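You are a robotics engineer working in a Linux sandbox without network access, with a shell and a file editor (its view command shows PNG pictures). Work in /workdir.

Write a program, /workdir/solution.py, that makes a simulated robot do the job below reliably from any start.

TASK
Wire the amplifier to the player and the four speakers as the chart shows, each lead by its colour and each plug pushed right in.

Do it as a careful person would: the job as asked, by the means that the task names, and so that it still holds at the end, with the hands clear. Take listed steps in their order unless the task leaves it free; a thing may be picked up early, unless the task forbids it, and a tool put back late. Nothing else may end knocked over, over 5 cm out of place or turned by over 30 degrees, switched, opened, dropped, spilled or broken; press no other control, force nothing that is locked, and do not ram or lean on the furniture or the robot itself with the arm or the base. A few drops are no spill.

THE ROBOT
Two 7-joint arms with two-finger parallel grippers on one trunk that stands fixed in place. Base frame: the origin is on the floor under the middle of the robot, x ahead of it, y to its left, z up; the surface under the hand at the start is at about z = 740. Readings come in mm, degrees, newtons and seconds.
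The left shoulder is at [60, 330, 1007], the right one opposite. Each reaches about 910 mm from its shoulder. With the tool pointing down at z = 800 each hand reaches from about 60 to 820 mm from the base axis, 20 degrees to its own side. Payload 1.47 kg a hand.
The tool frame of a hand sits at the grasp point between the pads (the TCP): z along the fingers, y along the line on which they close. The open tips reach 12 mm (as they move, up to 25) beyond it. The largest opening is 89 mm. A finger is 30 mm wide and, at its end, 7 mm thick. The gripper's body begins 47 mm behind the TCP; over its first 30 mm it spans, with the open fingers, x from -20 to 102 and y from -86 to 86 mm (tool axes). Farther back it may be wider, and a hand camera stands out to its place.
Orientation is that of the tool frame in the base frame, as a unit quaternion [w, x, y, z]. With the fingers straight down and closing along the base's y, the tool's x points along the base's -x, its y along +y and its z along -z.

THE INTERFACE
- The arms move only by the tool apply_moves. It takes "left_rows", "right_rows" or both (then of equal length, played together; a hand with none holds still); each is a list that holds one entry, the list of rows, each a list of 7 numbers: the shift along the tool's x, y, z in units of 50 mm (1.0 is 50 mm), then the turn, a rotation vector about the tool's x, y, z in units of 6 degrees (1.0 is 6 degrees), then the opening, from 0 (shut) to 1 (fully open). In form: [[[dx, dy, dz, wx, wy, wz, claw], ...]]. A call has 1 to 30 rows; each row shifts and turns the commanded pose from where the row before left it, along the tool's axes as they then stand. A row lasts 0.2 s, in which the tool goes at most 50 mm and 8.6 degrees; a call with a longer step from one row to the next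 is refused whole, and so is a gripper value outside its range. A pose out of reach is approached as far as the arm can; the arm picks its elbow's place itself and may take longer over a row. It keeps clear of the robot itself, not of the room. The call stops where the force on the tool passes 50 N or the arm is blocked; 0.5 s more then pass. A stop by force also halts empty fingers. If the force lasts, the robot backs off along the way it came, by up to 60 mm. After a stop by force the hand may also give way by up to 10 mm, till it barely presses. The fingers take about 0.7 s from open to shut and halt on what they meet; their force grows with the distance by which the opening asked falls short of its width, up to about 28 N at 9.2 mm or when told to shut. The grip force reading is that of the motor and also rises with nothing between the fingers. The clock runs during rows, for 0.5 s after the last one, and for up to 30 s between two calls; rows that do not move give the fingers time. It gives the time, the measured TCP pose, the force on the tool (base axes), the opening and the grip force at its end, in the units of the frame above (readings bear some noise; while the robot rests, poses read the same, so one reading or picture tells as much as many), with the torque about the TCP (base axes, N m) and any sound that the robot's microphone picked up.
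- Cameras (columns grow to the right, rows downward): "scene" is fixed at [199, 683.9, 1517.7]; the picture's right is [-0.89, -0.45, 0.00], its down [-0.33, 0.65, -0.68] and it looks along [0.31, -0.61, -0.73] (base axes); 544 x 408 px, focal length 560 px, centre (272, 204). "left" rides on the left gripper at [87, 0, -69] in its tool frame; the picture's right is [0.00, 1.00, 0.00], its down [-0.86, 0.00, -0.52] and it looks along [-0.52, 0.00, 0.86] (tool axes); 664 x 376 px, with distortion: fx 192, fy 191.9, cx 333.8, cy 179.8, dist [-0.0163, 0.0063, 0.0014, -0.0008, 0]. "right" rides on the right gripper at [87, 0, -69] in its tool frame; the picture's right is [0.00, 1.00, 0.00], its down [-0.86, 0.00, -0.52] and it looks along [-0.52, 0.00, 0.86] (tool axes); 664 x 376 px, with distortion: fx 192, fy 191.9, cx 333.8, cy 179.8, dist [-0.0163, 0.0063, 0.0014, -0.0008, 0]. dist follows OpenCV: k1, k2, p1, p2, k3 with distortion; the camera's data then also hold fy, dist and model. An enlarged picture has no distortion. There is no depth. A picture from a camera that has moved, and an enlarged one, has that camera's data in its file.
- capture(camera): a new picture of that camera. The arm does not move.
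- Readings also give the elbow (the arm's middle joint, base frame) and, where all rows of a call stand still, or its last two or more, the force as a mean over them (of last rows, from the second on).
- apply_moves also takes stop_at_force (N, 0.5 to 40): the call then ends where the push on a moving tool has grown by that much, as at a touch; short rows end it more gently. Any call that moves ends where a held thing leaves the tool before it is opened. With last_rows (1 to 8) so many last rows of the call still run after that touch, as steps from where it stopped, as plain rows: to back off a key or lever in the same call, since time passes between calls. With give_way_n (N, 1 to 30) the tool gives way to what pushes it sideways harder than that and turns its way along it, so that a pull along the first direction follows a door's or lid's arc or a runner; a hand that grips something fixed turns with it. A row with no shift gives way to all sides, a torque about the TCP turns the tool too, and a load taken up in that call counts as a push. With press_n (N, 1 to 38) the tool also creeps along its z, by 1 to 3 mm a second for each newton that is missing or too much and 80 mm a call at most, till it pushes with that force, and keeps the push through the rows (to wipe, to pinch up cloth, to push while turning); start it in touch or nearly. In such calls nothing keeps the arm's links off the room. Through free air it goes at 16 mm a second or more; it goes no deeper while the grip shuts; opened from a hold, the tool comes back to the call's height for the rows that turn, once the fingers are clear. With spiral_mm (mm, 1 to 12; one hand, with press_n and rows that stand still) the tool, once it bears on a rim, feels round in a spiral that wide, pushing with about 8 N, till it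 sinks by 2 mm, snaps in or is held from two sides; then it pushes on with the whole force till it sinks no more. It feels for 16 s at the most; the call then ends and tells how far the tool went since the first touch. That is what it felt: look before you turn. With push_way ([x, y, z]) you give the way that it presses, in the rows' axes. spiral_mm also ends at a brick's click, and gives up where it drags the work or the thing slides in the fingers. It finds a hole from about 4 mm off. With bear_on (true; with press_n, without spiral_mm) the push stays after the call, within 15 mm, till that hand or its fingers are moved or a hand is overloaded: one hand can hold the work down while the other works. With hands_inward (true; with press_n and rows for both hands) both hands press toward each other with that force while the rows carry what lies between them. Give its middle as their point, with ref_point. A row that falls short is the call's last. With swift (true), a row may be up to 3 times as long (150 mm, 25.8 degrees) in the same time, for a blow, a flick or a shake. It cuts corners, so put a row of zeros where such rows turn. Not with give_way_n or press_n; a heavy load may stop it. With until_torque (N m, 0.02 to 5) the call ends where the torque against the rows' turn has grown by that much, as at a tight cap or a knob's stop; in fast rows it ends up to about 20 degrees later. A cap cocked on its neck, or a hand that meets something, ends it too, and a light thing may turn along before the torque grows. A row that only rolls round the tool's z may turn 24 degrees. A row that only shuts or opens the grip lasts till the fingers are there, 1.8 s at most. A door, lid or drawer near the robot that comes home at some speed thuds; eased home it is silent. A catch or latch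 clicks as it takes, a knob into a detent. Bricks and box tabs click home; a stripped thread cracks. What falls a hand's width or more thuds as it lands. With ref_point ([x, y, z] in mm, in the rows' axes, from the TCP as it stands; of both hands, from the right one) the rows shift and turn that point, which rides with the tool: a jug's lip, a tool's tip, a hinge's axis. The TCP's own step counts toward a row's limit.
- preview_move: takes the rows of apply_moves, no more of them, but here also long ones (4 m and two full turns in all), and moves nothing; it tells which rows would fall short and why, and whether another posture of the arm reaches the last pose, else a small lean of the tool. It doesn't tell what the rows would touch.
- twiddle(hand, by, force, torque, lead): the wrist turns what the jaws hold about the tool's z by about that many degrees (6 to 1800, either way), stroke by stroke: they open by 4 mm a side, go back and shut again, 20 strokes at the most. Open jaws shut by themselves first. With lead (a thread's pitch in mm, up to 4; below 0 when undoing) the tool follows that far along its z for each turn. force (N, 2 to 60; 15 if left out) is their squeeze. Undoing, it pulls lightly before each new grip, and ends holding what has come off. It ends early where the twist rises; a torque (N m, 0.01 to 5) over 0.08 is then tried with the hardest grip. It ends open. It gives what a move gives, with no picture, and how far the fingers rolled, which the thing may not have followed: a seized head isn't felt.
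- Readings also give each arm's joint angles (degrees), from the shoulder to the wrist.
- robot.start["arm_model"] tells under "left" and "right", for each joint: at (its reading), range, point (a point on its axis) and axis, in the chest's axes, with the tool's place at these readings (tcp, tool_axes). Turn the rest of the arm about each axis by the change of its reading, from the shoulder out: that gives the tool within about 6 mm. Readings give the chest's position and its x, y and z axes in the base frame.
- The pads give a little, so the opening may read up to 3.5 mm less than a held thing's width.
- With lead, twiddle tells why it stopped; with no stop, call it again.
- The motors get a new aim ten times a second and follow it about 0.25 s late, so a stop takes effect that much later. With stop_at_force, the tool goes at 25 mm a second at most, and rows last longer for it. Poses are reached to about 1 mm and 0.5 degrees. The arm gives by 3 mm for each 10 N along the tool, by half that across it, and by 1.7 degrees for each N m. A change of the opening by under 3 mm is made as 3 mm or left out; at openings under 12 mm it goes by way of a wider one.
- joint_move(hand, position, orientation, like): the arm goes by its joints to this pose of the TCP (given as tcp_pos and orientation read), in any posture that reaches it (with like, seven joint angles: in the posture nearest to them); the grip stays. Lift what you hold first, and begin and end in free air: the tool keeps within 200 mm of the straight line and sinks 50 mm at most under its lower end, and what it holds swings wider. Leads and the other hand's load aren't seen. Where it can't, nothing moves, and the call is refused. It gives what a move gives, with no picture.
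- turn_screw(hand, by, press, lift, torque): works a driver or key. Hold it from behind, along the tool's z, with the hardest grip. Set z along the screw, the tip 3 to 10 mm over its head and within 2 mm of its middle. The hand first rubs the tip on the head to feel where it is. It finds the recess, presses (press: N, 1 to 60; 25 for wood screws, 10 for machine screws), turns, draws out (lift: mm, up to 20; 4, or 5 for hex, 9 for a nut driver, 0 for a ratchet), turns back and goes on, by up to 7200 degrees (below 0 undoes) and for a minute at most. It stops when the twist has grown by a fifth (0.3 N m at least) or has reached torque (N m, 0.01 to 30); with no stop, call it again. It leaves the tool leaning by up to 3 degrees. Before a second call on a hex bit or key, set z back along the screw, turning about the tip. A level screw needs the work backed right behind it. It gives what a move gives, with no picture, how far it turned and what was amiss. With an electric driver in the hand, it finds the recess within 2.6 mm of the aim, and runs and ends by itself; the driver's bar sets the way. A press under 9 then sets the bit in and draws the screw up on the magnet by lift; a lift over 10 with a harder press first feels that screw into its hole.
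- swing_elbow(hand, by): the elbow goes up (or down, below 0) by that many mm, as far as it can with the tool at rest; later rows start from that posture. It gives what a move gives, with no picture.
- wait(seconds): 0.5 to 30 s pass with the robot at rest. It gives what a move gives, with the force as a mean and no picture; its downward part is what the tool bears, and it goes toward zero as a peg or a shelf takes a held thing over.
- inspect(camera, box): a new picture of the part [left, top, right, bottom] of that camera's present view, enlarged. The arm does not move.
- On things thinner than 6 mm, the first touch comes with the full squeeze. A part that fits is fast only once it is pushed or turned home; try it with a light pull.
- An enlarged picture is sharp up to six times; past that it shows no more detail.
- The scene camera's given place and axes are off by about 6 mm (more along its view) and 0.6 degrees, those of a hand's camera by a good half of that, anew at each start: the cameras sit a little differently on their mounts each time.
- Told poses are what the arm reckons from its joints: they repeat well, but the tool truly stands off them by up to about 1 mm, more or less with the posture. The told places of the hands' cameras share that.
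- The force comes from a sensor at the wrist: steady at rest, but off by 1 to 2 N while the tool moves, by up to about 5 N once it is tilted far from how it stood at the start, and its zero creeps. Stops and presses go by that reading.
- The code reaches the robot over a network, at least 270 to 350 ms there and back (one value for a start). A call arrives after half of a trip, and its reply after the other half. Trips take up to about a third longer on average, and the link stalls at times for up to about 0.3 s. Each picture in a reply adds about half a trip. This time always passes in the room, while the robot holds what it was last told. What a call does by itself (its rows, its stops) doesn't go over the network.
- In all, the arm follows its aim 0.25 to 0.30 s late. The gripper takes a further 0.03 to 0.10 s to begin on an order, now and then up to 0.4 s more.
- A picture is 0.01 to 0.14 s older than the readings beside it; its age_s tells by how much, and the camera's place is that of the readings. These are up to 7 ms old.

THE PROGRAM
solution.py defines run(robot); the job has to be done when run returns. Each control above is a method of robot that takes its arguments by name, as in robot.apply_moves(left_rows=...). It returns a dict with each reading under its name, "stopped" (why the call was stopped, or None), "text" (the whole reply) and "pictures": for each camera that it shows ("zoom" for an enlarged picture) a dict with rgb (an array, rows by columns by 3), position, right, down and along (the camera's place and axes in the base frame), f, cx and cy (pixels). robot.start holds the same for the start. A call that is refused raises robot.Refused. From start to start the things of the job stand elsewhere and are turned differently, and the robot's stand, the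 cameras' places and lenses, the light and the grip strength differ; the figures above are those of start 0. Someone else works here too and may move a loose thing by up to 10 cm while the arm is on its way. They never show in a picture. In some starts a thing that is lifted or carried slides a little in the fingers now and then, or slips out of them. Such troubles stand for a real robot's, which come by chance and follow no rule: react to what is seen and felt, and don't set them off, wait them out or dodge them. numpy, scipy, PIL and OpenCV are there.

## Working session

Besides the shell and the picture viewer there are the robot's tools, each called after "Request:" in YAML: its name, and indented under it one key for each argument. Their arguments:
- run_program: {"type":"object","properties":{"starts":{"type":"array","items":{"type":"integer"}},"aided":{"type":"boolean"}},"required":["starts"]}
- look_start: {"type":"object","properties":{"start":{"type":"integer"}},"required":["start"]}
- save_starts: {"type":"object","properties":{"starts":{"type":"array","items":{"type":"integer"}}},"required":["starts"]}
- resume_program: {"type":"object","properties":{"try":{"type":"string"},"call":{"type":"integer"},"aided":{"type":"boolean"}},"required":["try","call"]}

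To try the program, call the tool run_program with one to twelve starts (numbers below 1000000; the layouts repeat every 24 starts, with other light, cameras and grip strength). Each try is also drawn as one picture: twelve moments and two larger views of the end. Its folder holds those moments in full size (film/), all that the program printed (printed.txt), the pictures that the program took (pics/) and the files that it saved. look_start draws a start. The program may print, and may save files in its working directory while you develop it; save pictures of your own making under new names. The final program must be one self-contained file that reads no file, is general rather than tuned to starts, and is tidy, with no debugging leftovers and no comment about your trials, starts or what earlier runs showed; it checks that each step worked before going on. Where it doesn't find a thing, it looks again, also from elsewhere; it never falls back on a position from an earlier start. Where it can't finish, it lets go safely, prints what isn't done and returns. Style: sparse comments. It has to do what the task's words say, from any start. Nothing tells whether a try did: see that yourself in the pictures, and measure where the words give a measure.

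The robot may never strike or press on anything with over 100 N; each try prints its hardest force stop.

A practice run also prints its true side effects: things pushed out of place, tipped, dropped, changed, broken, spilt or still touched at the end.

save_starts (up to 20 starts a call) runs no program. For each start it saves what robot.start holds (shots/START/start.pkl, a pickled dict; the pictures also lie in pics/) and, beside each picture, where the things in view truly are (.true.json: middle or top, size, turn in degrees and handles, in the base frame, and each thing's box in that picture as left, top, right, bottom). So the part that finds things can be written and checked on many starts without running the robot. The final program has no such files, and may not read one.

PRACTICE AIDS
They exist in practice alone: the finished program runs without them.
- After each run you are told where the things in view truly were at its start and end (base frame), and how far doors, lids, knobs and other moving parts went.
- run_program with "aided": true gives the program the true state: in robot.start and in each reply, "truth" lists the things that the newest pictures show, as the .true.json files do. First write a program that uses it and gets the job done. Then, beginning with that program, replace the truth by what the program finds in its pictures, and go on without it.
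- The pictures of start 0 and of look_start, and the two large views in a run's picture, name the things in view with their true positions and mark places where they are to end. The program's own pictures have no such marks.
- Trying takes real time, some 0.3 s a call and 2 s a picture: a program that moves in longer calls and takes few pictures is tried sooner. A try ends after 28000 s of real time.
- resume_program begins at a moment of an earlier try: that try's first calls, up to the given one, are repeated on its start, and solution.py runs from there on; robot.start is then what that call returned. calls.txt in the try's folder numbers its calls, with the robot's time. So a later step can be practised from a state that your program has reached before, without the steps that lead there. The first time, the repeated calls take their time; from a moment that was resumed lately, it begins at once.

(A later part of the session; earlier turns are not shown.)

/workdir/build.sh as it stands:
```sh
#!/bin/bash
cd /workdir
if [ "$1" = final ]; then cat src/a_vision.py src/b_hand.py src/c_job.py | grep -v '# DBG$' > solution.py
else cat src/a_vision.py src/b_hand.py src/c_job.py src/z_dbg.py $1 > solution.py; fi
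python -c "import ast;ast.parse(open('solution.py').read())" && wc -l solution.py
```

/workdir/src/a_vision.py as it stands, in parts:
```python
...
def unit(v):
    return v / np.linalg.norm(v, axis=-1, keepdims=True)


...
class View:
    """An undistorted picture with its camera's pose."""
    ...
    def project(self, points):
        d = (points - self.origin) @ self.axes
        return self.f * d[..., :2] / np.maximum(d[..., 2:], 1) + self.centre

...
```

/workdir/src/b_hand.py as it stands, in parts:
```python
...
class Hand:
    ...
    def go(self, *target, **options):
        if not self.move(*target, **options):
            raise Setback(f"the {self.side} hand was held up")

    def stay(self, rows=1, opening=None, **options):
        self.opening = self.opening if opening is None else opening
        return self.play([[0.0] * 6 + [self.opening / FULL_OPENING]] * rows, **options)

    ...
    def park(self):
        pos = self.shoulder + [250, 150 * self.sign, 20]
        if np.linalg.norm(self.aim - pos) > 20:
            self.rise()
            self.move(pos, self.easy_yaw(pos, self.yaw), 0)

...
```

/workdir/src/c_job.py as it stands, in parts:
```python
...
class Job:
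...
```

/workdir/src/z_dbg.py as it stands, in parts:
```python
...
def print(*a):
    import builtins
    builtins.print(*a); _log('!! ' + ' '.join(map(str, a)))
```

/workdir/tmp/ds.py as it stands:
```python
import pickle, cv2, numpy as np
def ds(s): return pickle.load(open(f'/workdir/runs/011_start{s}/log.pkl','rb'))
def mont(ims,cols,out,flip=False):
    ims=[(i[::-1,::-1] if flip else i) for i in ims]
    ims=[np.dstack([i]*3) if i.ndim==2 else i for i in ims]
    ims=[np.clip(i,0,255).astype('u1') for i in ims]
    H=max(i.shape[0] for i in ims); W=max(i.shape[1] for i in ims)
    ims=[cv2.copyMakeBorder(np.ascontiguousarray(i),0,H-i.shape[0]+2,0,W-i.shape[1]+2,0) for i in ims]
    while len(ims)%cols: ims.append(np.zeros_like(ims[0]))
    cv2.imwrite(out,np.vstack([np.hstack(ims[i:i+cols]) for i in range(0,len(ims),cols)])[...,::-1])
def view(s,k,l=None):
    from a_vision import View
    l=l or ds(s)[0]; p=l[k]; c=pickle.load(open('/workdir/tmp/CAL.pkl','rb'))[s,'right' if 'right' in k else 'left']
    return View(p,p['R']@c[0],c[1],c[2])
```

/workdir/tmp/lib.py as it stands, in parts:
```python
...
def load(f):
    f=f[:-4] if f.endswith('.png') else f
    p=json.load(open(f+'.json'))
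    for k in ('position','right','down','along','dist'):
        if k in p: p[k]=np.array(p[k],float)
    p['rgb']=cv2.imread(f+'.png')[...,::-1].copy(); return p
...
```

```bash
cd /workdir && cat src/c_job.py
```

```text
# --------------------------------------------------------------------- job

ROW_GAP = 26.0
STAND_OFF = 14.0


@dataclass
class Grip:
    """A way to take a plug: the TCP sits back mm behind the barrel's middle."""
    hand: Hand
    yaw: float
    back: float
    opening: float
    crowded: bool
    direct: bool
    flipped: bool = False


class Job:
    def __init__(self, robot):
        self.hands = [Hand(robot, side) for side in ("left", "right")]
        self.hand = self.hands[0]
        self.devices = {}
        self.line = None  # where the faces stand when the devices touch the rail
        self.seated = set()
        self.last_seen = {}

    def use(self, hand):
        for other in self.hands:
            if other is not hand:
                other.park()
        self.hand = hand
        return hand

    def options(self, poses):
        """(strain, hand, whole turn to add to the yaws) for going through these poses, easiest first."""
        found = [(max(hand.strain(pos, yaw + turn) for pos, yaw in poses), hand, turn)
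                 for hand in self.hands for turn in (0, 360, -360)]
        return sorted(found, key=lambda o: o[0] + 0.12 * (o[1] is not self.hand)
                      + abs(poses[0][1] + o[2] - o[1].yaw) / 5000)

    def vantage(self, pos, pitch):
        pos = np.array(pos, float)
        hand = min(self.hands, key=lambda h: np.linalg.norm((pos - h.shoulder)[:2]) - 230 * (h is self.hand))
        self.use(hand).travel(pos, hand.forward_yaw(pos), pitch, FULL_OPENING)
        return hand

    # ---- devices

    def survey(self):
        """Find all six devices, from further places where some do not show."""
        found = {}
        for x, y, z in ((410, 340, 290), (410, 90, 290), (410, -160, 290), (470, 450, 330), (470, 200, 330),
                        (470, -50, 330), (470, -280, 330), (330, 400, 260), (330, 100, 260), (330, -220, 260)):
            hand = self.vantage((x, y, TABLE + z), 22)
            view = hand.look(box((x - 50, x + 290), (y - 170, y + 170), [TABLE + 100]))
            seen = find_devices(view, np.arange(x - 110.0, x + 330), np.arange(y - 290.0, y + 290))
            for name, (device, quality) in seen.items():
                merit = quality - abs(device.y - y) / 1500
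                if merit > found.get(name, (0, 0))[1]:
                    found[name] = device, merit
            note("survey", {n: (d.x, d.y, d.yaw, q) for n, (d, q) in seen.items()})  # DBG
            if len(found) == len(ROW):
                break
        self.devices.update({name: device for name, (device, _) in found.items()})
        if len(found) < len(ROW):
            raise Setback("not found: " + ", ".join(name for name in ROW if name not in found))

    def locate(self, name):
        """A fresh, close look at one device."""
        old = self.devices[name]
        hand = self.vantage((old.x - 45, old.y, TABLE + 230), 15)
        view = hand.look(old.point([-45, -45, 100, 100], [-90, 90, -90, 90], TABLE + HEIGHT[name]))
        device, quality = fit_device(view, old)
        if quality < 0.87 or np.hypot(device.x - old.x, device.y - old.y) > 12:
            xs, ys = np.arange(old.x - 110, old.x + 150), np.arange(old.y - 170, old.y + 170)
            device, quality = find_devices(view, xs, ys).get(name, (None, 0))
        note("locate", name, device and (device.x, device.y, device.yaw), quality)  # DBG
        if device is None:
            self.survey()
        else:
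            self.devices[name] = device
        return self.devices[name]

    def slot(self, name):
        """The y of a device's place in the row."""
        widths = np.array([WIDTH[n] + ROW_GAP for n in ROW])
        offsets = dict(zip(ROW, widths / 2 - np.cumsum(widths)))
        return offsets[name] + np.median([self.devices[n].y - offsets[n] for n in ROW])

    def room(self, points, name=None, z=TABLE):
        """Level distance of points from the other devices that are taller than z."""
        return min((d.distance(points).min() for d in self.devices.values()
                    if d.name != name and TABLE + HEIGHT[d.name] > z), default=np.inf)

    def in_lane(self, device):
        middle = device.point(DEPTH / 2)[1]
        return abs(middle - self.slot(device.name)) < 17 and abs(device.yaw) < 19

    def is_backed(self, device):
        return self.line is not None and abs(device.x - self.line) < 4.5 and abs(device.yaw) < 2.5

    def slide_into_lane(self, name):
        """Take a device by its top and slide it in front of its place in the row."""
        start, lane = self.devices[name], self.slot(name)
        rim = np.linspace(0, 1, 9)[:, None, None]

        def sweep(a, b):
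            for t in np.linspace(0.15, 1, 10):
                corners = Device(name, *((1 - t) * np.array(a) + t * np.array(b))).corners()
                yield rim * corners + (1 - rim) * np.roll(corners, 1, 0)

        for x in start.x - np.arange(0, 140, 10):
            path = [(start.x, start.y, start.yaw), (x, start.y, start.yaw), (x, lane, 0.0)]
            least = min(3.0, self.room(start.corners(), name) - 1)
            if all(self.room(p, name) > least for a, b in zip(path, path[1:]) for p in sweep(a, b)):
                break
        holds = [(0, 40.0), (0, 20.0), (90, 40.0), (-90, 40.0)][0 if name in SPEAKERS else 2:]
        z = TABLE + HEIGHT[name] - 5
        plans = []
        for rank, (across, back) in enumerate(holds):
            poses = [(Device(name, *p).point(back, 0, z), p[2] + across) for p in path]
            fingers = [pos + box((-17, 0, 17), (-58, -40, 40, 58), [0]) @ tool_frame(yaw).T for pos, yaw in poses]
            tight = max(0, 2 - self.room(np.array(fingers), name, z - 20))
            strain, hand, turn = self.options(poses)[0]
            plans.append((tight + 3 * max(strain - 0.7, 0) + 0.1 * rank, hand, [(p, a + turn) for p, a in poses]))
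        _, hand, poses = min(plans, key=lambda plan: plan[0])
        note("slide", name, path, poses, [p[0] for p in plans])  # DBG
        self.use(hand).travel([*poses[0][0][:2], SAFE_Z], poses[0][1], 0, FULL_OPENING)
        hand.go(poses[0][0] + 25 * UP)
        hand.go(poses[0][0], step=3, stop_at_force=8)
        hand.stay(opening=60)
        held = hand.width
        if held < 66:
            raise Setback(f"{name} was not between the fingers")
        for pos, yaw in poses[1:]:
            hand.go(pos, yaw, step=8, stop_at_force=16)
        hand.stay(opening=min(held + 12, FULL_OPENING))
        hand.rise()
        self.devices[name] = Device(name, *path[-1])

    def push_to_rail(self, name):
        """Push a device back with two fingertips till the rail stops it."""
        device, lean = self.devices[name], 6
        opening = min(WIDTH[name] - 26, FULL_OPENING)
        tips = tool_frame(0, lean) @ (-15, 0, finger_reach(opening))
        y = device.point(DEPTH / 2)[1]
        first = device.x - abs(np.tan(np.radians(device.yaw))) * (opening / 2 + 10 + abs(y - device.y)) - 8
        last = device.x + 70 if self.line is None else self.line + 14
        start, end = (np.array([x, y, TABLE + 56]) - tips for x in (first, last))
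        _, hand, yaw = self.options([(start, 0), (end, 0)])[0]
        self.use(hand).travel([*start[:2], SAFE_Z], yaw, lean, opening)
        hand.go(start + (max(HEIGHT[name], 72) - 50) * UP)
        hand.go(start, step=5, stop_at_force=8)
        if self.line is not None and last - first > 60:
            hand.go(end - (40, 0, 0), step=5, stop_at_force=10)
        touched = not hand.move(end, step=2.5, stop_at_force=10) and hand.reply["stopped"]
        x = (hand.pos + tips)[0]
        note("pushed", name, x, touched)  # DBG
        hand.move(hand.aim - (10, 0, 0))
        hand.rise()
        self.devices[name] = Device(name, x, y, 0.0)
        if touched and (self.line is None or x > self.line + 3):
            self.line = x

    def line_up(self, names):
        """Stand these devices against the rail, which takes the push of the plugs."""
        for name in sorted(ROW, key=lambda n: self.devices[n].x):
            if not self.in_lane(self.devices[name]) and not self.in_lane(self.locate(name)):
                self.slide_into_lane(name)
                self.locate(name)
        for name in sorted(names, key=lambda n: n != "AMPLIFIER"):
            if not self.is_backed(self.devices[name]):
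                self.push_to_rail(name)

    # ---- leads

    def socket(self, end):
        return self.devices[end[0]].point(0, end[1], SOCKET_Z)

    def mask(self, view):
        """Hide the devices, whose panels mirror the leads, and the plugs that are in."""
        for device in self.devices.values():
            view.hide(np.vstack([device.corners(), device.corners(TABLE + HEIGHT[device.name])]))
        for _, end in self.seated:
            view.hide(self.socket(end) + box((-30, 0), (-9, 9), (-8, 8)))
        return view

    def table_view(self, x, y):
        hand = self.vantage((x + 30, y, TABLE + 220), -10)
        return self.mask(hand.look(box((x - 150, x + 145), (y - 210, y + 210), [TABLE])))

    def search(self, colour, wanted):
        """The loose plugs of a lead and a view of the table round them."""
        x, y = self.line - 150, self.slot("AMPLIFIER") - 50
        places = [(x, y), (x - 70, y), (x, y + 230), (x, y - 230), (x - 70, y + 250), (x - 70, y - 250)]
        if colour in self.last_seen:
            places.insert(0, (min(x, self.last_seen[colour][0] + 50), self.last_seen[colour][1]))
        best = [], None
        for x, y in places:
            view = self.table_view(max(x, 270), y)
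            plugs = find_plugs(view, colour, np.arange(x - 200, self.line), np.arange(y - 300, y + 300))[:wanted]
            note("search", colour, [(p.pos[:2], p.yaw, p.score) for p in plugs])  # DBG
            if sum(p.score for p in plugs) > sum(p.score for p in best[0]):
                best = plugs, view
            if len(plugs) == wanted and plugs[-1].score > 0.9:
                break
        if not best[0]:
            raise Setback(f"no loose {colour} plug in sight")
        self.last_seen[colour] = np.mean([p.pos for p in best[0]], 0)
        return best

    def pair_up(self, plugs, ends):
        """The plug to take next and its socket, so that the lead ends up without a loop."""
        plug = max(plugs, key=lambda p: p.pos[0])
        if len(plugs) == 2:
            way = heading(plugs[0].yaw) + heading(plugs[1].yaw)
            is_left = np.cross(way, 2 * plug.pos - plugs[0].pos - plugs[1].pos)[2] > 0
        else:
            is_left = plug.yaw < 0
        return plug, (max if is_left else min)(ends, key=lambda end: self.socket(end)[1])

    def measure(self, colour, plug, hand, yaw):
        """The plug's pose from two close views, the second from above it."""
        above = np.array([*plug.pos[:2], TABLE + 140])
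        sides = [above + k * 70 * left_of(yaw) for k in (1, -1)]
        aside = min(sides, key=lambda p: hand.strain(p, yaw) + max(0, p[0] - self.line + 60) / 30
                    + np.linalg.norm(p - hand.aim) / 2000)
        views, sights = [], []
        for pos in (aside, above):
            self.use(hand).travel(pos, yaw, 0, 30)
            view = self.mask(hand.look(plug.pos + box((-42, 42), (-42, 42), [0])))
            xs, ys = (np.arange(v - 70, v + 70) for v in plug.pos[:2])
            near = [p for p in find_plugs(view, colour, xs, ys) if np.linalg.norm(p.pos - plug.pos) < 32]
            if not near:
                raise Setback(f"the {colour} plug is not where it was")
            views.append(view)
            sights.append(min(near, key=lambda p: np.linalg.norm(p.pos - plug.pos) - 30 * p.score))
        pos = crossing([(v.origin, p.pos - v.origin) for v, p in zip(views, sights)])
        pos = views[1].along_ray(sights[1].pos, np.clip(pos[2], TABLE, TABLE + 50))
        fitted = fit_plug(views, colour, Plug(pos, sights[1].yaw), (1.5, 1.5, 2.5, 4, 8))
        note("measure", colour, plug.pos, pos, fitted)  # DBG
        if fitted.score < 0.3:
            raise Setback(f"the {colour} plug does not show clearly")
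        if fitted.pos[2] < TABLE + RADIUS + 2 and abs(fitted.pitch) < 7:
            level = Plug(views[1].along_ray(fitted.pos, TABLE + RADIUS), fitted.yaw)
            fitted = fit_plug(views[1:], colour, level, (0.5, 0.5, 0, 1, 0))
        return fitted, views[1]

    def clash(self, pos, yaw, opening):
        """How far the hand at this pose would reach into a device."""
        frame = tool_frame(yaw)
        side = opening / 2 + 13
        fingers = pos + box((-16, 0, 16), (-side, side), [0]) @ frame.T
        links = pos + box((-20, 20), (-side - 22, 0, side + 22), [0]) @ frame.T
        camera = pos + box((40, 70, 104), (-45, 0, 45), [0]) @ frame.T
        return max(0, 2 - min(self.room(fingers), self.room(links), self.room(camera, None, pos[2] + 44)))

    def choose_grip(self, colour, plug, socket, view=None, failures=0):
        """The best hold on the plug; it is direct if the plug can go straight to its socket."""
        inks, neighbours = [], []
        if view is not None:
            xs, ys = (np.arange(v - 60, v + 60) for v in plug.pos[:2])
            inks = np.max([view.ink(c) for c in CHART], 0) > 0.6
            neighbours = [p for c in CHART for p in find_plugs(view, c, xs, ys)
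                          if p.score > 0.85 and (c != colour or plug.distance(view.along_ray(p.pos, plug.pos[2])) > 8)]
        best = None
        for back, opening, flipped in product((12, 8, 16, 29, 38, 3, -8, -16), (23, 18), (False, True)):
            pos = plug.point(-back) + 21 * UP
            yaw = plug.yaw + 180 * flipped
            cost, crowd = self.clash(pos, yaw, opening), 0.0
            if view is not None:
                sides = np.arange(7.5, opening / 2 + 8)
                zone = box(np.arange(-16, 17, 2) - back, np.r_[sides, -sides], [0]) @ tool_frame(plug.yaw + 180).T
                zone = zone + (*plug.pos[:2], max(plug.pos[2] - 3, TABLE + 3))
                crowd = view.sample(np.float32(inks), zone).mean()
                cost += sum(max(0, RADIUS + 0.5 - p.distance(zone).min()) for p in neighbours)
                spine = plug.point(np.arange(-15, 16) - back) + 4 * UP
                if colour != "white":
                    cost += 6 * view.sample(np.float32(inks & (view.ink(colour) < 0.3)), spine).mean()
            cost += 4 * crowd + 0.08 * (opening < 20) + abs(back - 12) / 60
            goal = socket - (PIN_TIP + back - 12, 0, 0)
            for direct in (True, False):
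                if direct and (flipped or not 8 <= back <= 16):
                    continue
                strain, hand, turn = self.options([(pos, yaw)] + [(goal, 0)] * direct)[0]
                total = cost + 0.5 * strain + 5 * (strain > 1) + (0 if direct else 1.2 + 0.3 * flipped)
                total += 3 * ((back > 20) != (failures % 3 == 2)) * (failures > 0)
                if best is None or total < best[0]:
                    best = total, Grip(hand, yaw + turn, back, opening, crowd > 0.01, direct, flipped)
        note("grip", best[0], best[1].hand.side, [v for v in vars(best[1]).values()][1:])  # DBG
        return best[1]

    def take(self, plug, grip):
        """Close the fingers on the plug. Gives its middle in the tool frame."""
        hand = self.use(grip.hand)
        pitch = np.clip(plug.pitch, -15, 15) * (-1 if grip.flipped else 1)
        frame = tool_frame(grip.yaw, pitch)
        depth = 4.0 if grip.back < 30 else 5.0
        tips = plug.point(-grip.back) + depth * frame[:, 2]
        tips[2] = max(tips[2], TABLE + RADIUS - depth + 15 * abs(np.sin(np.radians(pitch))))
        pos = tips - finger_reach(grip.opening) * frame[:, 2]
        hand.travel([*pos[:2], TABLE + 140], grip.yaw, 0, grip.opening)
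        hand.go(pos + 22 * UP, pitch=pitch, step=30)
        if grip.crowded and tips[2] < TABLE + 4:
            hand.move(pos - 5 * UP, step=2, stop_at_force=3)
            landed = hand.pos[2] - pos[2] + tips[2] - TABLE
            hand.move(hand.pos + (3.6 if landed < 1.8 else 0.2) * UP)
        elif not hand.move(pos, step=3, stop_at_force=4):
            hand.move(hand.pos + 0.3 * UP)
        if hand.pos[2] > pos[2] + 3.5:
            raise Setback("a finger landed on something")
        hand.stay(opening=0)
        if hand.width > 13:
            hand.stay(opening=grip.opening)
            hand.move(hand.aim + max(pos[2] + 2.2 - hand.pos[2], 0) * UP)
            hand.stay(opening=0)
        if not (11 < hand.width < 13 or grip.back > 20 and 1.5 < hand.width < 13):
            raise Setback(f"the fingers closed to {hand.width:.1f} mm")
        return (plug.pos - hand.pos) @ hand.frame * (1, 0, 1)

    def lay_down(self, held, grip, view, socket):
        """Put the held plug on a clear piece of table, turned toward the devices."""
        hand = grip.hand
        here = hand.pos + hand.frame @ held
        ahead = hand.yaw - 180 * grip.flipped
        a, b = view.chroma()
        level = view.background()
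        busy = np.float32((np.hypot(a, b) > 0.15 * level) | (np.abs(view.grey / level - 1) > 0.28) | (view.open < 1))
        spots = []
        for dx, dy, share in product(range(-60, 91, 15), range(-90, 91, 15), (1, 0.5)):
            turn = -share * np.clip(wrap(ahead), -110, 110)
            spot = np.array([here[0] + dx, here[1] + dy, TABLE + RADIUS])
            pos = spot - tool_frame(hand.yaw + turn) @ held
            zone = spot + box(range(-36, 29, 4), range(-24, 25, 4), [-4]) @ tool_frame(ahead + turn + 180).T
            cost = 12 * np.where(view.sees(zone), view.sample(busy, zone), 1).mean() + np.hypot(dx, dy) / 200
            cost += np.linalg.norm(spot - socket + (130, 0, 0)) / 200 + 0.4 * (1 - share)
            cost += 4 * max(0, hand.strain(pos, hand.yaw + turn) - 0.7) + self.clash(pos, hand.yaw + turn, 23)
            spots.append((cost + max(0, 55 - self.room(spot)) / 10, pos, hand.yaw + turn))
        cost, pos, yaw = min(spots, key=lambda spot: spot[0])
        note("lay down", cost, pos, yaw)  # DBG
        hand.go([*hand.aim[:2], max(hand.aim[2], TABLE + 75)], step=20)
        hand.go([*pos[:2], hand.aim[2]], yaw, 0, step=20)
        hand.go(pos + 12 * UP, step=20)
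        hand.move(pos, step=3, stop_at_force=3)
        hand.stay(opening=22)
        hand.rise()

    def carry(self, hand, held, socket, yaw):
        """Bring the pin to just before its socket."""
        tip = held - (PIN_TIP, 0, 0)
        pos = socket - STAND_OFF * heading(yaw) - tool_frame(yaw) @ tip
        z = pos[2] + 22
        hand.go([*hand.aim[:2], z], step=20)
        if hand.aim[0] > pos[0] - 10:
            hand.go([pos[0] - 10, hand.aim[1], z], step=20)
        hand.go([pos[0] - 8, pos[1], z], yaw, 0, step=22)
        if hand.strain(pos, yaw) > 0 and abs(yaw - hand.easy_yaw(pos, yaw)) > 1:
            # Turning a little too far swings the elbow and leaves the wrist some play.
            hand.move(yaw=yaw + 6 * np.sign(yaw - hand.easy_yaw(pos, yaw)))
        hand.go(pos, yaw, step=4, stop_at_force=6)
        if not 11 < hand.width < 13:
            raise Setback("the plug slipped out")

    def sight(self, hand, colour, held, socket):
        """The socket's place and the held barrel's front end, seen between the fingers."""
        top = hand.pos + hand.frame @ (held - (BARREL, 0, RADIUS))
        view = hand.look([top - 12 * UP, socket + (0, 14, 16), socket + (0, -14, 16)])
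        ring, quality = fit_socket(view, socket, hand.yaw, hand.between_fingers(view))
        slip, clear = barrel_end(view, colour, top, -hand.frame[:, 0], np.arange(-14, 14, 0.2))
        note("sight", ring - socket, quality, "slip", slip, clear)  # DBG
        return (ring if quality > 0.12 else None), (slip if clear > 0.25 else None)

    def press(self, hand, force, rows, **options):
        """Push the plug on with that force. True if it was heard to snap in."""
        hand.stay(rows, press_n=force, push_way=[-1, 0, 0], **options)
        return "snap" in hand.reply["text"]

    def release(self, hand):
        self.press(hand, 1, 6, give_way_n=1)
        hand.stay(opening=24)
        hand.move(hand.aim + (-4, 0, 0) + (TABLE + 125 - hand.aim[2]) * UP)

    def insert(self, hand, colour, held, socket):
        """Line the pin up by sight and push it in. Gives the socket's place and whether it snapped."""
        ring, slip = self.sight(hand, colour, held, socket)
        if ring is None or slip is None or abs(slip) > 4:
            raise Setback("the socket or the plug is not where it should be")
        way, tip = heading(hand.yaw), held - (PIN_TIP + slip, 0, 0)
        hand.go(hand.aim + ring - 4 * way - (hand.pos + hand.frame @ tip), step=6)

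        def depth():
            return (hand.pos + hand.frame @ tip - ring) @ way

        snapped = self.press(hand, 10, 10)
        note("depth", depth())  # DBG
        if not snapped and depth() < 4.5:
            hand.move(hand.aim - 8 * way)
            snapped = self.press(hand, 12, 5, spiral_mm=5)
            note("depth", depth())  # DBG
            if not snapped and depth() < 4.5:
                hand.move(hand.aim - 18 * way)
                raise Setback("the pin did not find its socket")
        for force in (20, 26):
            if not snapped:
                snapped = self.press(hand, force, 9, give_way_n=1.5)
                note("depth", depth())  # DBG
        self.release(hand)
        return ring, snapped

    def push_home(self, hand, ring, gap):
        """Push a plug that is part way in by its shoulder, where the fingers cannot slide."""
        pos = ring - (gap + 2 * BARREL + 18) * heading(hand.yaw) + 21 * UP
        hand.go([*pos[:2], hand.aim[2]], pitch=0, opening=22)
        hand.go(pos + 14 * UP, step=20)
        hand.go(pos, step=3, stop_at_force=5)
        hand.stay(opening=0)
        snapped = False
        for force in (18, 28, 37):
            if not snapped and 2 < hand.width < 13:
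                snapped = self.press(hand, force, 9, give_way_n=1.5)
        self.release(hand)
        return snapped

    def plug_gap(self, view, colour, socket, yaw):
        """How far a plug of that colour stands out of this socket; None if there is none."""
        ring, quality = fit_socket(view, socket, yaw)
        ring = ring if quality > 0.08 else socket
        way = heading(yaw)
        gap, clear = barrel_end(view, colour, ring + RADIUS * UP, way, np.arange(-16, 3, 0.2))
        body = view.sample(view.ink(colour), ring + np.arange(gap - 20, gap - 3)[:, None] * way + 4 * UP).mean()
        note("gap", colour, -gap, clear, body, "ring", ring - socket, quality)  # DBG
        return -gap if clear > 0.25 and body > 0.5 else None

    def connect(self, colour, failures):
        """One try at getting one more plug of this lead in."""
        ends = [end for end in CHART[colour] if (colour, end) not in self.seated]
        plugs, table = self.search(colour, len(ends))
        plug, end = self.pair_up(plugs, ends)
        device = self.locate(end[0])
        if not (self.is_backed(device) and self.in_lane(device)):
            self.line_up([end[0]])
            return
        socket = self.socket(end)
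        grip = self.choose_grip(colour, plug, socket)
        plug, view = self.measure(colour, plug, grip.hand, grip.yaw)
        grip = self.choose_grip(colour, plug, socket, view, failures)
        held = self.take(plug, grip)
        note("held", held)  # DBG
        hand = grip.hand
        if not grip.direct:
            self.lay_down(held, grip, table, socket)
            return
        try:
            self.carry(hand, held, socket, 360 * round((grip.yaw - plug.yaw) / 360) + device.yaw)
            ring, snapped = self.insert(hand, colour, held, socket)
        except Setback:
            if hand.width > 3:
                self.lay_down(held, grip, table, socket)
            raise
        for _ in range(3):
            gap = self.plug_gap(hand.look(ring + box((-45, 10), (-25, 25), [0])), colour, ring, device.yaw)
            note("RESULT", colour, end, snapped, gap)  # DBG
            if gap is None:
                raise Setback(f"the {colour} plug did not stay in")
            if gap < (2.0 if snapped else 1.0):
                break
            snapped = self.push_home(hand, ring, gap)
        self.seated.add((colour, end))

    def let_go(self):
        hand = self.hand
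        if hand.opening < hand.width - 1 or hand.opening == 0:
            if hand.width < 14 and hand.aim[2] > TABLE + 35:
                hand.move(hand.aim - 45 * heading(hand.yaw) * (hand.aim[0] > (self.line or 1e9) - 70), step=10)
                hand.move([*hand.aim[:2], TABLE + 28], step=5, stop_at_force=3)
            hand.stay(opening=min(hand.width + 11, FULL_OPENING))
        hand.rise()

    def attempt(self, step, *args):
        try:
            step(*args)
            return True
        except Setback as setback:
            print("Setback:", setback)
            self.let_go()
            return False

    def run(self):
        for hand in self.hands[::-1]:
            self.use(hand).calibrate()
        self.survey()
        for _ in range(3):
            if self.attempt(self.line_up, ROW):
                break
            self.survey()
        for colour in CHART:
            failures = 0
            for _ in range(9):
                if all((colour, end) in self.seated for end in CHART[colour]):
                    break
                failures = 0 if self.attempt(self.connect, colour, failures) else failures + 1
        for hand in self.hands:
            hand.park()
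        print("seated", len(self.seated))
        note("real", _time.time() - _T0)  # DBG


def run(robot):
    Job(robot).run()
```

```bash
cd /workdir && cat tmp/vw.py; ls runs/015_start1; grep -n -v '^    ' runs/015_start1/log.txt | head -90 | cut -c1-220
```

```text
import sys, pickle, cv2, numpy as np
sys.path[:0]=['/workdir/tmp','/workdir/src']
from ds import mont
import glob
def rundir(r): return r if '/' in r else glob.glob('/workdir/runs/%s'%r)[0]
def views(run):
    out={}
    with open(rundir(run)+'/views.pkl','rb') as f:
        while True:
            try: v=pickle.load(f)
            except EOFError: break
            out[v[0]]=v
    return out
def getview(V,n):
    from a_vision import View
    _,p,sh,roll,cast,pos,frame,w,side=V[n]; p=dict(p); p['rgb']=cv2.imdecode(p['rgb'],1); v=View(p,sh,roll,cast); v.tcp,v.frame,v.width=pos,frame,w; return v
if __name__=='__main__':
    ims=[]
    for a in sys.argv[1:]:
        if 'start' in a: V=views(a); tag=a; continue
        im=cv2.imdecode(V[int(a)][1]['rgb'],1)[::-1,::-1].copy(); cv2.putText(im,tag[4:]+' '+a,(3,16),0,.55,(255,255,0),2); ims.append(im)
    if len(ims)>6: ims=[cv2.resize(i,None,fx=.7,fy=.7,interpolation=cv2.INTER_AREA) for i in ims]
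    mont(ims,2 if len(ims)<=6 else 3,'/workdir/tmp/m0.png')
calls.txt
film
film.png
log.txt
pics
printed.txt
solution.py
views.pkl
3:[3] calibrated right (1.35,0.83,3.2) (0,0,0.36) (0.97,1.01,1.02) 0.42
6:[9] calibrated left (4.0,1.24,-5.0) (0,0,-0.08) (0.98,1.01,1.01) 0.54
9:[12] survey AMPLIFIER(468.7,134.2,-0.07,0.92) RL(466.1,326.7,5.4,0.96) FL(478.9,424.0,6.9,0.94)
12:[18] survey AMPLIFIER(467.9,134.9,-0.05,0.92) PLAYER(460.5,-62.7,-1.51,0.91)
15:[23] survey PLAYER(459.1,-61.8,-2.22,0.91) RR(437.5,-274.3,-9.7,0.95) FR(474.2,-172.3,0.08,0.95)
20:[36] pushed AMPLIFIER 485.7 stopped in row 14 (left hand): the force on the tool changed by as much as was asked; the commanded pose now lies on the row's line, as far along as the tool got
29:[55] pushed FL 486.2 stopped in row 11 (left hand): the force on the tool changed by as much as was asked; the commanded pose now lies on the row's line, as far along as the tool got
36:[66] pushed RL 486.1 stopped in row 15 (left hand): the force on the tool changed by as much as was asked; the commanded pose now lies on the row's line, as far along as the tool got
44:[84] pushed PLAYER 486.0 stopped in row 19 (right hand): the force on the tool changed by as much as was asked; the commanded pose now lies on the row's line, as far along as the tool got
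51:[96] pushed FR 486.1 stopped in row 12 (right hand): the force on the tool changed by as much as was asked; the commanded pose now lies on the row's line, as far along as the tool got
59:[110] pushed RR 485.9 stopped in row 14 (right hand): the force on the tool changed by as much as was asked; the commanded pose now lies on the row's line, as far along as the tool got
64:[116] search blue (((434.7,144.6),-100.0,1.23),((399.7,151.6),-100.0,1.22))
68:[123] locate RL (484.5,329.2,-0.63) 0.97
69:[123] grip 1.58 left (80.0,12,18,False,False,True)
76:[132] measure blue (434.7,144.6,746.0) (432.7,142.9,745.4) ((434.1,143.7,743.8),-97.0,-2.10,0.81)
77:[132] grip 1.58 left (82.5,12,18,False,False,True)
82:!! Setback: a finger landed on something
86:[145] search blue (((432.7,146.1),-100.0,1.24),((397.7,153.1),-100.0,1.24))
89:[147] locate RL (483.4,328.2,-0.04) 0.96
90:[147] grip 1.57 left (80.0,8,23,False,False,True)
95:[154] measure blue (432.7,146.1,746.0) (433.9,145.4,743.0) ((434.3,143.7,743.9),-97.0,-3.9,0.83)
96:[154] grip 1.58 left (81.9,12,18,False,False,True)
101:!! Setback: a finger landed on something
105:[167] search blue (((432.7,146.6),-100.0,1.24),((396.7,151.6),-100.0,1.23))
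108:[169] locate RL (483.9,328.3,0.22) 0.96
109:[169] grip 1.57 left (80.0,8,23,False,False,True)
114:[175] measure blue (432.7,146.6,746.0) (433.9,144.8,743.2) ((434.4,143.7,743.9),-96.8,-2.61,0.83)
115:[175] grip 2.48 left (82.4,29,18,False,False,True)
120:!! Setback: a finger landed on something
124:[188] search blue (((432.7,147.1),-100.0,1.24),((396.7,151.1),-100.0,1.24))
127:[191] locate RL (484.3,328.1,0.06) 0.96
128:[191] grip 1.57 left (80.0,8,23,False,False,True)
133:[197] measure blue (432.7,147.1,746.0) (433.9,144.3,743.1) ((434.7,143.8,743.6),-96.9,-2.60,0.82)
134:[197] grip 1.58 left (82.5,12,18,False,False,True)
139:!! Setback: a finger landed on something
143:[210] search blue (((432.7,147.1),-100.0,1.24),((396.7,151.1),-100.0,1.24))
146:[213] locate RL (483.6,328.2,-0.08) 0.96
147:[213] grip 1.57 left (80.0,8,23,False,False,True)
152:[220] measure blue (432.7,147.1,746.0) (433.8,145.7,744.6) ((434.2,143.7,744.1),-97.0,-2.90,0.82)
153:[220] grip 1.58 left (82.4,12,18,False,False,True)
158:!! Setback: a finger landed on something
162:[233] search blue (((432.7,147.1),-100.0,1.24),((396.7,151.1),-100.0,1.24))
165:[236] locate RL (483.8,328.1,-0.03) 0.96
166:[236] grip 1.57 left (80.0,8,23,False,False,True)
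171:[242] measure blue (432.7,147.1,746.0) (432.7,143.4,745.3) ((434.1,143.4,744.4),-96.9,-2.58,0.82)
172:[242] grip 2.43 left (82.0,29,18,False,False,True)
177:!! Setback: a finger landed on something
181:[255] search blue (((432.7,146.1),-100.0,1.24),((397.7,152.1),-100.0,1.24))
184:[259] locate RL (483.9,328.1,-0.02) 0.97
185:[259] grip 1.57 left (80.0,8,23,False,False,True)
190:[265] measure blue (432.7,146.1,746.0) (433.9,145.1,743.8) ((434.3,143.5,744.0),-96.8,-2.75,0.83)
191:[265] grip 1.58 left (81.8,12,18,False,False,True)
196:!! Setback: a finger landed on something
200:[278] search blue (((432.7,146.1),-100.0,1.24),((397.7,153.1),-100.0,1.24))
203:[281] locate RL (483.9,328.5,-0.06) 0.96
204:[281] grip 1.57 left (80.0,8,23,False,False,True)
209:[287] measure blue (432.7,146.1,746.0) (433.9,145.1,743.8) ((434.2,143.5,744.0),-97.1,-3.5,0.83)
210:[287] grip 1.58 left (82.5,12,18,False,False,True)
215:!! Setback: a finger landed on something
219:[299] search blue (((432.7,146.6),-100.0,1.24),((397.7,152.6),-100.0,1.24))
222:[302] locate RL (483.9,328.3,-0.04) 0.96
223:[302] grip 1.57 left (80.0,8,23,False,False,True)
228:[308] measure blue (432.7,146.6,746.0) (433.9,144.9,743.0) ((434.4,143.8,743.6),-97.2,-1.89,0.82)
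229:[308] grip 2.76 left (81.9,29,18,False,False,True)
234:!! Setback: a finger landed on something
238:[321] search red (((400.7,60.6),90.0,1.22),((436.7,61.6),90.0,1.22))
241:[324] locate PLAYER (485.3,-63.6,0.35) 0.89
242:[324] grip 0.06 left (90.0,12,23,False,True,False)
247:[331] measure red (436.7,61.6,746.0) (437.7,62.0,742.8) ((436.6,61.6,744.3),92.8,1.63,0.88)
248:[331] grip 1.58 left (272.5,12,18,False,False,True)
255:!! Setback: a finger landed on something
261:[352] search red (((399.7,63.1),90.0,1.22),((435.7,62.1),90.0,1.21))
264:[355] locate PLAYER (485.3,-63.3,0.19) 0.88
265:[355] grip 0.05 left (90.0,12,23,False,True,False)
270:[362] measure red (435.7,62.1,746.0) (437.7,61.5,742.7) ((436.6,61.1,745.0),93.0,1.89,0.91)
271:[362] grip 1.58 left (272.5,12,18,False,False,True)
278:!! Setback: a finger landed on something
284:[383] search red (((399.7,62.6),90.0,1.22),((435.7,62.6),90.0,1.21))
287:[387] locate PLAYER (485.2,-63.7,0.35) 0.88
288:[387] grip 0.06 left (90.0,12,23,False,True,False)
293:[394] measure red (435.7,62.6,746.0) (437.7,62.9,742.9) ((436.3,61.2,744.9),92.7,1.24,0.91)
294:[394] grip 1.86 left (272.4,29,18,False,False,True)
301:!! Setback: a finger landed on something
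307:[414] search red (((435.7,61.6),90.0,1.21),((400.7,60.6),90.0,1.21))
310:[416] locate PLAYER (485.1,-63.6,0.32) 0.89
311:[416] grip 0.06 left (90.0,12,23,False,True,False)
316:[422] measure red (435.7,61.6,746.0) (436.7,61.3,748.9) ((436.1,60.5,746.2),92.9,1.76,0.93)
317:[422] grip 1.58 left (272.4,12,18,False,False,True)
324:!! Setback: a finger landed on something
330:[443] search red (((400.7,60.1),90.0,1.21),((436.7,62.1),90.0,1.21))
```

View /workdir/start0/pics/000_scene.png

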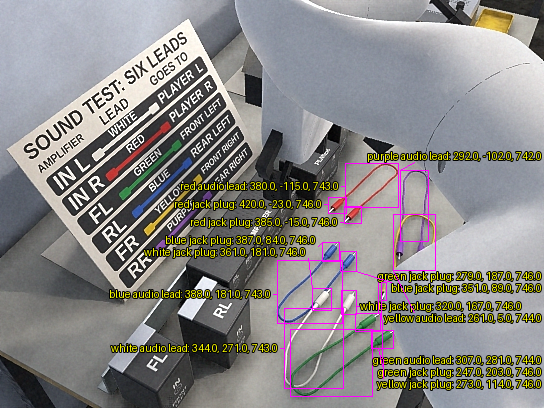

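```bash
cd /workdir && sed -n '69,83p;248,257p' runs/015_start1/log.txt | cut -c1-330; python tmp/vw.py 015_start1 4 5 7 8
```

```text
[123] grip 1.58 left (80.0,12,18,False,False,True)
    l t126 n5 aim(350.0,243.5,920.0) yaw320/0 at(349.9,243.7,920.2) F(0.00,-0.10,0.20) T(0.02,-0.01,0.01) w88.8 j-33,-44,46,151,32,66,129  
    l t129 n11 aim(350.0,243.6,920.1) yaw80/0 at(350.3,243.2,920.1) F(0.00,-0.30,-0.20) T(0.04,0.00,0.01) w88.8 j17,-31,-1,153,-1,57,-83  
    l t131 n3 aim(365.7,156.8,880.0) yaw80/0 at(365.5,156.3,879.8) F(0.10,-0.10,-0.40) T(0.01,0.03,0.01) w29.7 j22,-16,7,148,2,48,-72  
    view 6
    l t133 n2 aim(434.7,144.6,880.0) yaw80/0 at(435.4,145.9,880.1) F(0.00,0.00,-0.10) T(0.01,-0.03,0.00) w29.7 j20,-3,6,136,0,47,-74  
    view 7
[132] measure blue (434.7,144.6,746.0) (432.7,142.9,745.4) ((434.1,143.7,743.8),-97.0,-2.10,0.81)
[132] grip 1.58 left (82.5,12,18,False,False,True)
    l t136 n1 aim(435.5,154.6,880.0) yaw82/0 at(435.6,154.7,880.2) F(0.20,-0.40,-0.10) T(0.05,0.00,0.01) w17.7 j20,-4,5,136,0,47,-73  
    l t137 n4 aim(435.5,154.6,789.0) yaw82/-0 at(435.7,154.4,789.1) F(-0.10,0.00,-0.10) T(0.00,-0.02,0.01) w17.7 j20,8,5,140,-2,31,-71  
    l t139 n8 aim(435.5,154.6,767.0) yaw82/-0 at(436.2,155.1,778.8) F(-0.10,0.10,0.40) T(0.02,-0.02,0.02) w17.7 j20,10,5,141,-2,29,-71 {'stop_at_force': 4} ["stopped in row 6 (left hand): the force on the tool changed by as much as was asked; the commanded pose now lies on the row's line, as far along as th"]
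    l t140 n1 aim(436.2,155.1,779.1) yaw82/0 at(435.1,154.7,778.6) F(-0.10,0.10,0.10) T(-0.02,-0.02,0.01) w17.7 j19,10,6,141,-1,29,-72  
!! Setback: a finger landed on something
    l t142 n3 aim(435.8,154.9,890.0) yaw82/0 at(435.5,154.3,889.6) F(0.10,-0.10,-0.80) T(0.02,0.02,-0.01) w17.7 j19,-4,6,136,1,49,-73  
[331] grip 1.58 left (272.5,12,18,False,False,True)
    l t335 n3 aim(350.0,55.4,920.0) yaw90/0 at(350.1,56.0,920.4) F(0.10,-0.20,0.10) T(0.02,0.01,0.00) w29.9 j3,-13,39,136,10,55,-54  
    l t338 n9 aim(350.0,55.6,920.2) yaw272/0 at(351.1,55.9,919.3) F(0.20,-0.40,0.20) T(0.05,0.03,0.00) w29.9 j-27,-25,66,134,27,60,114  
    l t340 n3 aim(437.1,49.0,880.0) yaw272/0 at(437.3,49.0,880.2) F(0.20,-0.30,0.30) T(0.03,0.01,0.01) w17.9 j-76,-18,109,124,22,52,113  
    l t342 n4 aim(437.1,49.0,789.0) yaw272/-0 at(437.2,49.1,787.9) F(-0.20,0.00,0.00) T(0.02,-0.05,0.00) w17.9 j-89,-30,125,126,37,42,103  
    l t344 n8 aim(437.1,49.0,767.0) yaw272/-0 at(437.4,48.3,779.0) F(0.00,-0.30,0.60) T(0.06,-0.03,-0.01) w17.9 j-90,-31,126,126,39,41,102 {'stop_at_force': 4} ["stopped in row 6 (left hand): the force on the tool changed by as much as was asked; the commanded pose now lies on the row's line, as far along as th"]
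    l t345 n1 aim(437.4,48.3,779.3) yaw272/-0 at(437.3,48.2,779.5) F(-0.70,-0.50,1.60) T(0.06,-0.06,-0.01) w17.7 j-90,-31,126,126,39,42,102  
!! Setback: a finger landed on something
    l t346 n3 aim(437.4,48.3,890.0) yaw272/-0 at(438.0,49.3,890.0) F(-0.20,-0.40,0.10) T(0.06,-0.02,0.00) w17.9 j-74,-17,107,123,21,54,114  
    l t348 n3 aim(350.0,54.9,960.0) yaw272/0 at(350.5,55.3,960.0) F(0.40,0.00,0.50) T(0.02,0.05,0.01) w17.9 j-23,-27,59,131,25,66,115  
```

View /workdir/tmp/m0.png

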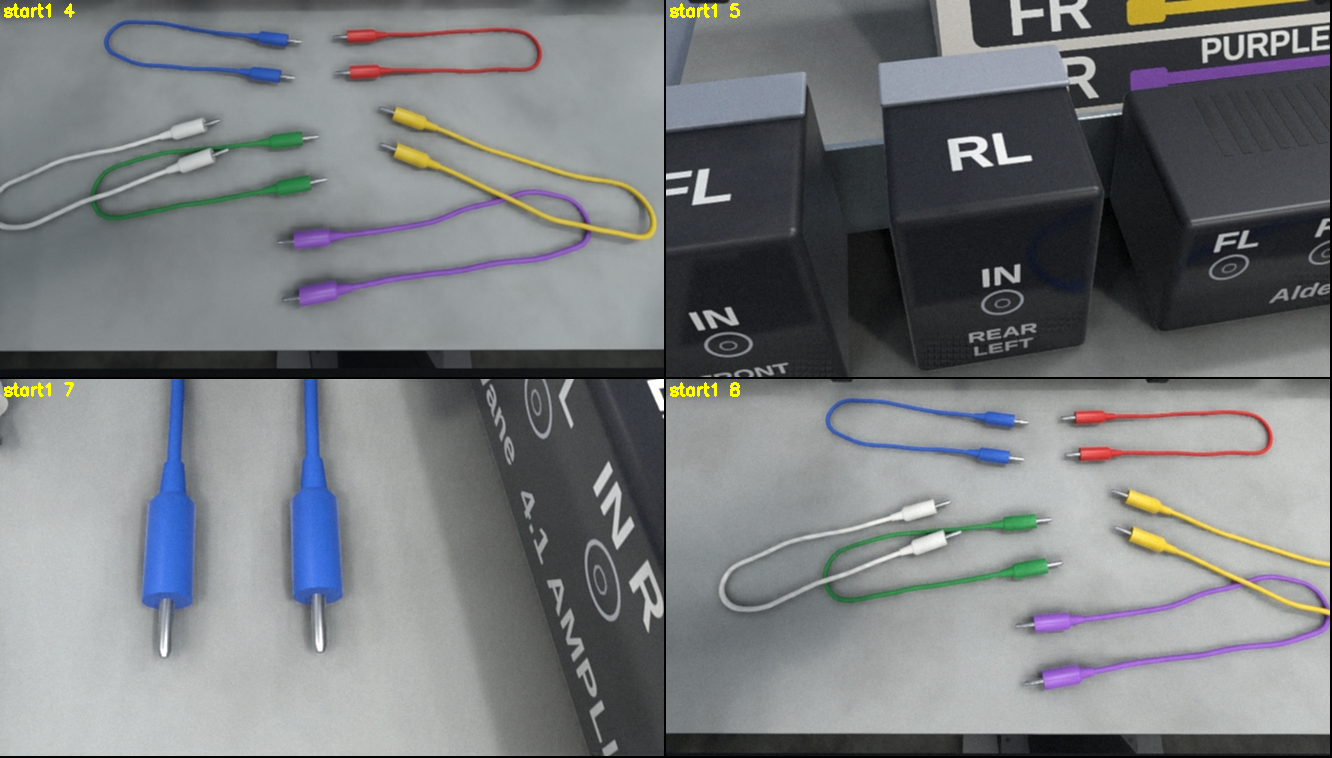

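```bash
cd /workdir && cat tmp/only.py; cat > tmp/shape.py <<'EOF'

def run(robot):
    job = Job(robot)
    h = job.hands[0]
    job.hands[1].park()
    cam = np.array(robot.start["pictures"]["scene"]["position"])
    out = []
    pos = np.array([420.0, 300, 1050])
    def shot():
        v = View(robot.start["pictures"]["scene"])
        uv = v.project(h.pos + h.frame @ (0, 0, -50))
        b = [int(uv[0]-95), int(uv[1]-71), int(uv[0]+95), int(uv[1]+71)]
        p = robot.inspect(camera="scene", box=b)["pictures"]["zoom"]
        out.append((p, h.pos, h.frame, h.width))
    h.go(pos, 120, 0)
    # tool x toward the camera
    d = unit(cam - pos)
    az = np.degrees(np.arctan2(d[1], d[0])); el = np.degrees(np.arcsin(d[2]))
    print(az, el)
    h.go(pos, az, el)
    for w in (0, 18, 23, 45, 88.9):
        h.stay(opening=w); shot()
    h.go(pos, az + 90, 0)
    for w in (18,):
        h.stay(opening=w); shot()
    _pickle.dump(out, open('shape.pkl', 'wb'))
EOF
./build.sh tmp/shape.py
```

```text
_run = Job.run
def _short(self):
    for hand in self.hands[::-1]:
        self.use(hand).calibrate()
    self.survey()
    self.attempt(self.line_up, ROW)
    for c in ('blue', 'blue', 'red', 'red'): self.attempt(self.connect, c, 0)
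    note('real', _time.time() - _T0)
Job.run = _short
1131 solution.py
```

Request:
run_program:
  starts: [1]

```text
start 1: the program crashed; ended at 11 s after 5 calls; force stops 0; side effects: none; picture: runs/016_start1/film.png
truly, at the start (base frame, mm): white audio lead middle [308.0, 300.0, 744.0]; white jack plug middle [351.0, 212.0, 746.0], turned 16.0 degrees; white jack plug middle [325.0, 201.0, 746.0], turned -4.0 degrees; red audio lead middle [423.0, -34.0, 743.0]; red jack plug middle [437.0, 65.0, 746.0], turned 2.0 degrees; red jack plug middle [401.0, 64.0, 746.0], turned -177.0 degrees; green audio lead middle [309.0, 220.0, 743.0]; green jack plug middle [340.0, 128.0, 746.0], turned 6.0 degrees; green jack plug middle [305.0, 121.0, 746.0], turned 11.0 degrees; blue audio lead middle [430.0, 242.0, 743.0]; blue jack plug middle [434.0, 144.0, 746.0], turned 173.0 degrees; blue jack plug middle [399.0, 149.0, 746.0], turned 173.0 degrees; yellow audio lead middle [304.0, -76.0, 745.0]; yellow jack plug middle [359.0, 27.0, 746.0], turned 159.0 degrees; yellow jack plug middle [328.0, 28.0, 746.0], turned 159.0 degrees; purple audio lead middle [266.0, -16.0, 742.0]
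truly, at the end (base frame, mm): white audio lead middle [308.0, 300.0, 744.0]; white jack plug middle [351.0, 212.0, 746.0], turned 16.0 degrees; white jack plug middle [325.0, 201.0, 746.0], turned -4.0 degrees; red audio lead middle [423.0, -34.0, 743.0]; red jack plug middle [437.0, 65.0, 746.0], turned 2.0 degrees; red jack plug middle [401.0, 64.0, 746.0], turned -177.0 degrees; green audio lead middle [309.0, 220.0, 743.0]; green jack plug middle [340.0, 128.0, 746.0], turned 6.0 degrees; green jack plug middle [305.0, 121.0, 746.0], turned 11.0 degrees; blue audio lead middle [430.0, 242.0, 743.0]; blue jack plug middle [434.0, 144.0, 746.0], turned 173.0 degrees; blue jack plug middle [399.0, 149.0, 746.0], turned 173.0 degrees; yellow audio lead middle [304.0, -76.0, 745.0]; yellow jack plug middle [359.0, 27.0, 746.0], turned 159.0 degrees; yellow jack plug middle [328.0, 28.0, 746.0], turned 159.0 degrees; purple audio lead middle [266.0, -16.0, 742.0]
122.15251459219147 9.156650663581582
Traceback (most recent call last):
  File "solution.py", line 1127, in run
    h.stay(opening=w); shot()
                       ~~~~^^
  File "solution.py", line 1118, in shot
    p = robot.inspect(camera="scene", box=b)["pictures"]["zoom"]
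        ~~~~~~~~~~~~~^^^^^^^^^^^^^^^^^^^^^^^
Refused: -25 is not a number from 0 to 408
```

```bash
cd /workdir && python - <<'EOF'
import pickle,glob,numpy as np
for s in range(24):
    try: d=pickle.load(open('shots/%d/start.pkl'%s,'rb'))
    except Exception as e: print(s,e); continue
    p=d['pictures']['scene']
    print(s,np.round(p['position']),np.round(p['along'],2),round(p['f']),d['chest position'], np.round(d['left_tcp_pos']), np.round(d['right_tcp_pos']))
EOF
```

```text
0 [ 199.  684. 1518.] [ 0.31 -0.61 -0.73] 560 [0.1, -0.1, 1006.8] [ 391.  247. 1082.] [ 388.  -56. 1056.]
1 [  84.  835. 1152.] [ 0.4  -0.85 -0.35] 560 [0.0, -0.1, 1007.1] [ 376.  270. 1089.] [ 452. -102. 1042.]
2 [  69.  880. 1092.] [ 0.47 -0.85 -0.24] 560 [0.1, -0.1, 1007.1] [ 382.  262. 1062.] [ 378. -102. 1101.]
3 [ -17.  824. 1136.] [ 0.49 -0.83 -0.28] 560 [0.0, -0.0, 1007.0] [ 336.  202. 1117.] [ 375. -114. 1069.]
4 [  -9.  816. 1081.] [ 0.58 -0.78 -0.24] 560 [-0.2, 0.0, 1007.0] [ 423.  279. 1027.] [ 440. -143. 1053.]
5 [  65. -601. 1338.] [ 0.46  0.7  -0.55] 560 [0.1, 0.1, 1007.2] [ 379.  316. 1109.] [ 493.  -63. 1029.]
6 [-284. -361. 1166.] [ 0.76  0.56 -0.33] 539 [0.0, 0.0, 1007.2] [ 437.  269. 1029.] [ 436. -155. 1068.]
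7 [ 183.  786. 1400.] [ 0.38 -0.72 -0.59] 560 [-0.2, 0.0, 1007.0] [ 387.  254. 1055.] [ 458.  -64. 1015.]
8 [ 148.  768. 1422.] [ 0.4  -0.69 -0.61] 551 [-0.1, -0.1, 1007.0] [ 335.  202. 1117.] [ 450. -109. 1018.]
9 [ 164.  780. 1470.] [ 0.37 -0.62 -0.69] 516 [-0.1, -0.0, 1007.0] [ 368.  281. 1117.] [ 462.   12. 1061.]
10 [ 186.  799. 1399.] [ 0.32 -0.74 -0.59] 560 [-0.1, -0.2, 1007.0] [ 393.  244. 1104.] [ 386.  -62. 1076.]
11 [-122.  607. 1382.] [ 0.72 -0.45 -0.53] 560 [0.1, -0.1, 1007.0] [ 468.  414. 1040.] [ 463.   -4. 1035.]
12 [-150. -301. 1340.] [ 0.63  0.59 -0.51] 550 [0.1, -0.1, 1007.0] [ 410.  524. 1022.] [ 459.   62. 1037.]
13 [ 144.  907. 1214.] [ 0.3  -0.87 -0.39] 542 [0.0, 0.1, 1007.0] [ 388.  317. 1064.] [ 389.  -51. 1107.]
14 [  58.  827. 1174.] [ 0.41 -0.85 -0.31] 560 [-0.0, 0.1, 1007.0] [ 414.  263. 1044.] [ 377. -108. 1107.]
15 [  61.  862. 1148.] [ 0.38 -0.86 -0.34] 560 [0.2, -0.2, 1006.9] [ 470.  323. 1045.] [ 526.  -83. 1017.]
16 [ 151. -588. 1359.] [ 0.26  0.77 -0.58] 560 [-0.1, -0.0, 1007.1] [ 392.  246. 1117.] [ 384.  -78. 1056.]
17 [  63.  652. 1457.] [ 0.53 -0.57 -0.62] 560 [0.0, -0.1, 1006.9] [ 387.  255. 1117.] [ 453.  -97. 1007.]
18 [ 166.  734. 1422.] [ 0.42 -0.68 -0.6 ] 560 [-0.0, 0.3, 1007.1] [ 400.  284. 1059.] [ 449. -112. 1053.]
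19 [ 158.  862. 1192.] [ 0.38 -0.86 -0.34] 545 [0.0, 0.1, 1007.2] [ 433.  312. 1014.] [ 492.  -57. 1038.]
20 [ -93.  814. 1109.] [ 0.65 -0.71 -0.27] 560 [-0.0, -0.0, 1006.9] [ 395.  242. 1060.] [ 380.  -93. 1093.]
21 [-127.  819. 1075.] [ 0.6  -0.76 -0.24] 560 [0.1, 0.2, 1007.0] [ 430.  317. 1029.] [ 389.  -39. 1067.]
22 [ 248.  755. 1347.] [ 0.23 -0.78 -0.58] 524 [0.1, 0.0, 1007.1] [ 391.  248. 1046.] [ 444. -134. 1027.]
23 [ 136.  793. 1228.] [ 0.37 -0.84 -0.4 ] 552 [-0.2, 0.1, 1007.0] [ 335.  203. 1117.] [ 442. -137. 1055.]
```

```bash
cd /workdir && sed -i 's/pos = np.array(\[420.0, 300, 1050\])/pos = np.array([335.0, 310, 890])/' tmp/shape.py && sed -i 's/uv\[0\]-95), int(uv\[1\]-71), int(uv\[0\]+95), int(uv\[1\]+71)/uv[0]-120), int(uv[1]-90), int(uv[0]+120), int(uv[1]+90)/' tmp/shape.py && ./build.sh tmp/shape.py
```

```text
1131 solution.py
```

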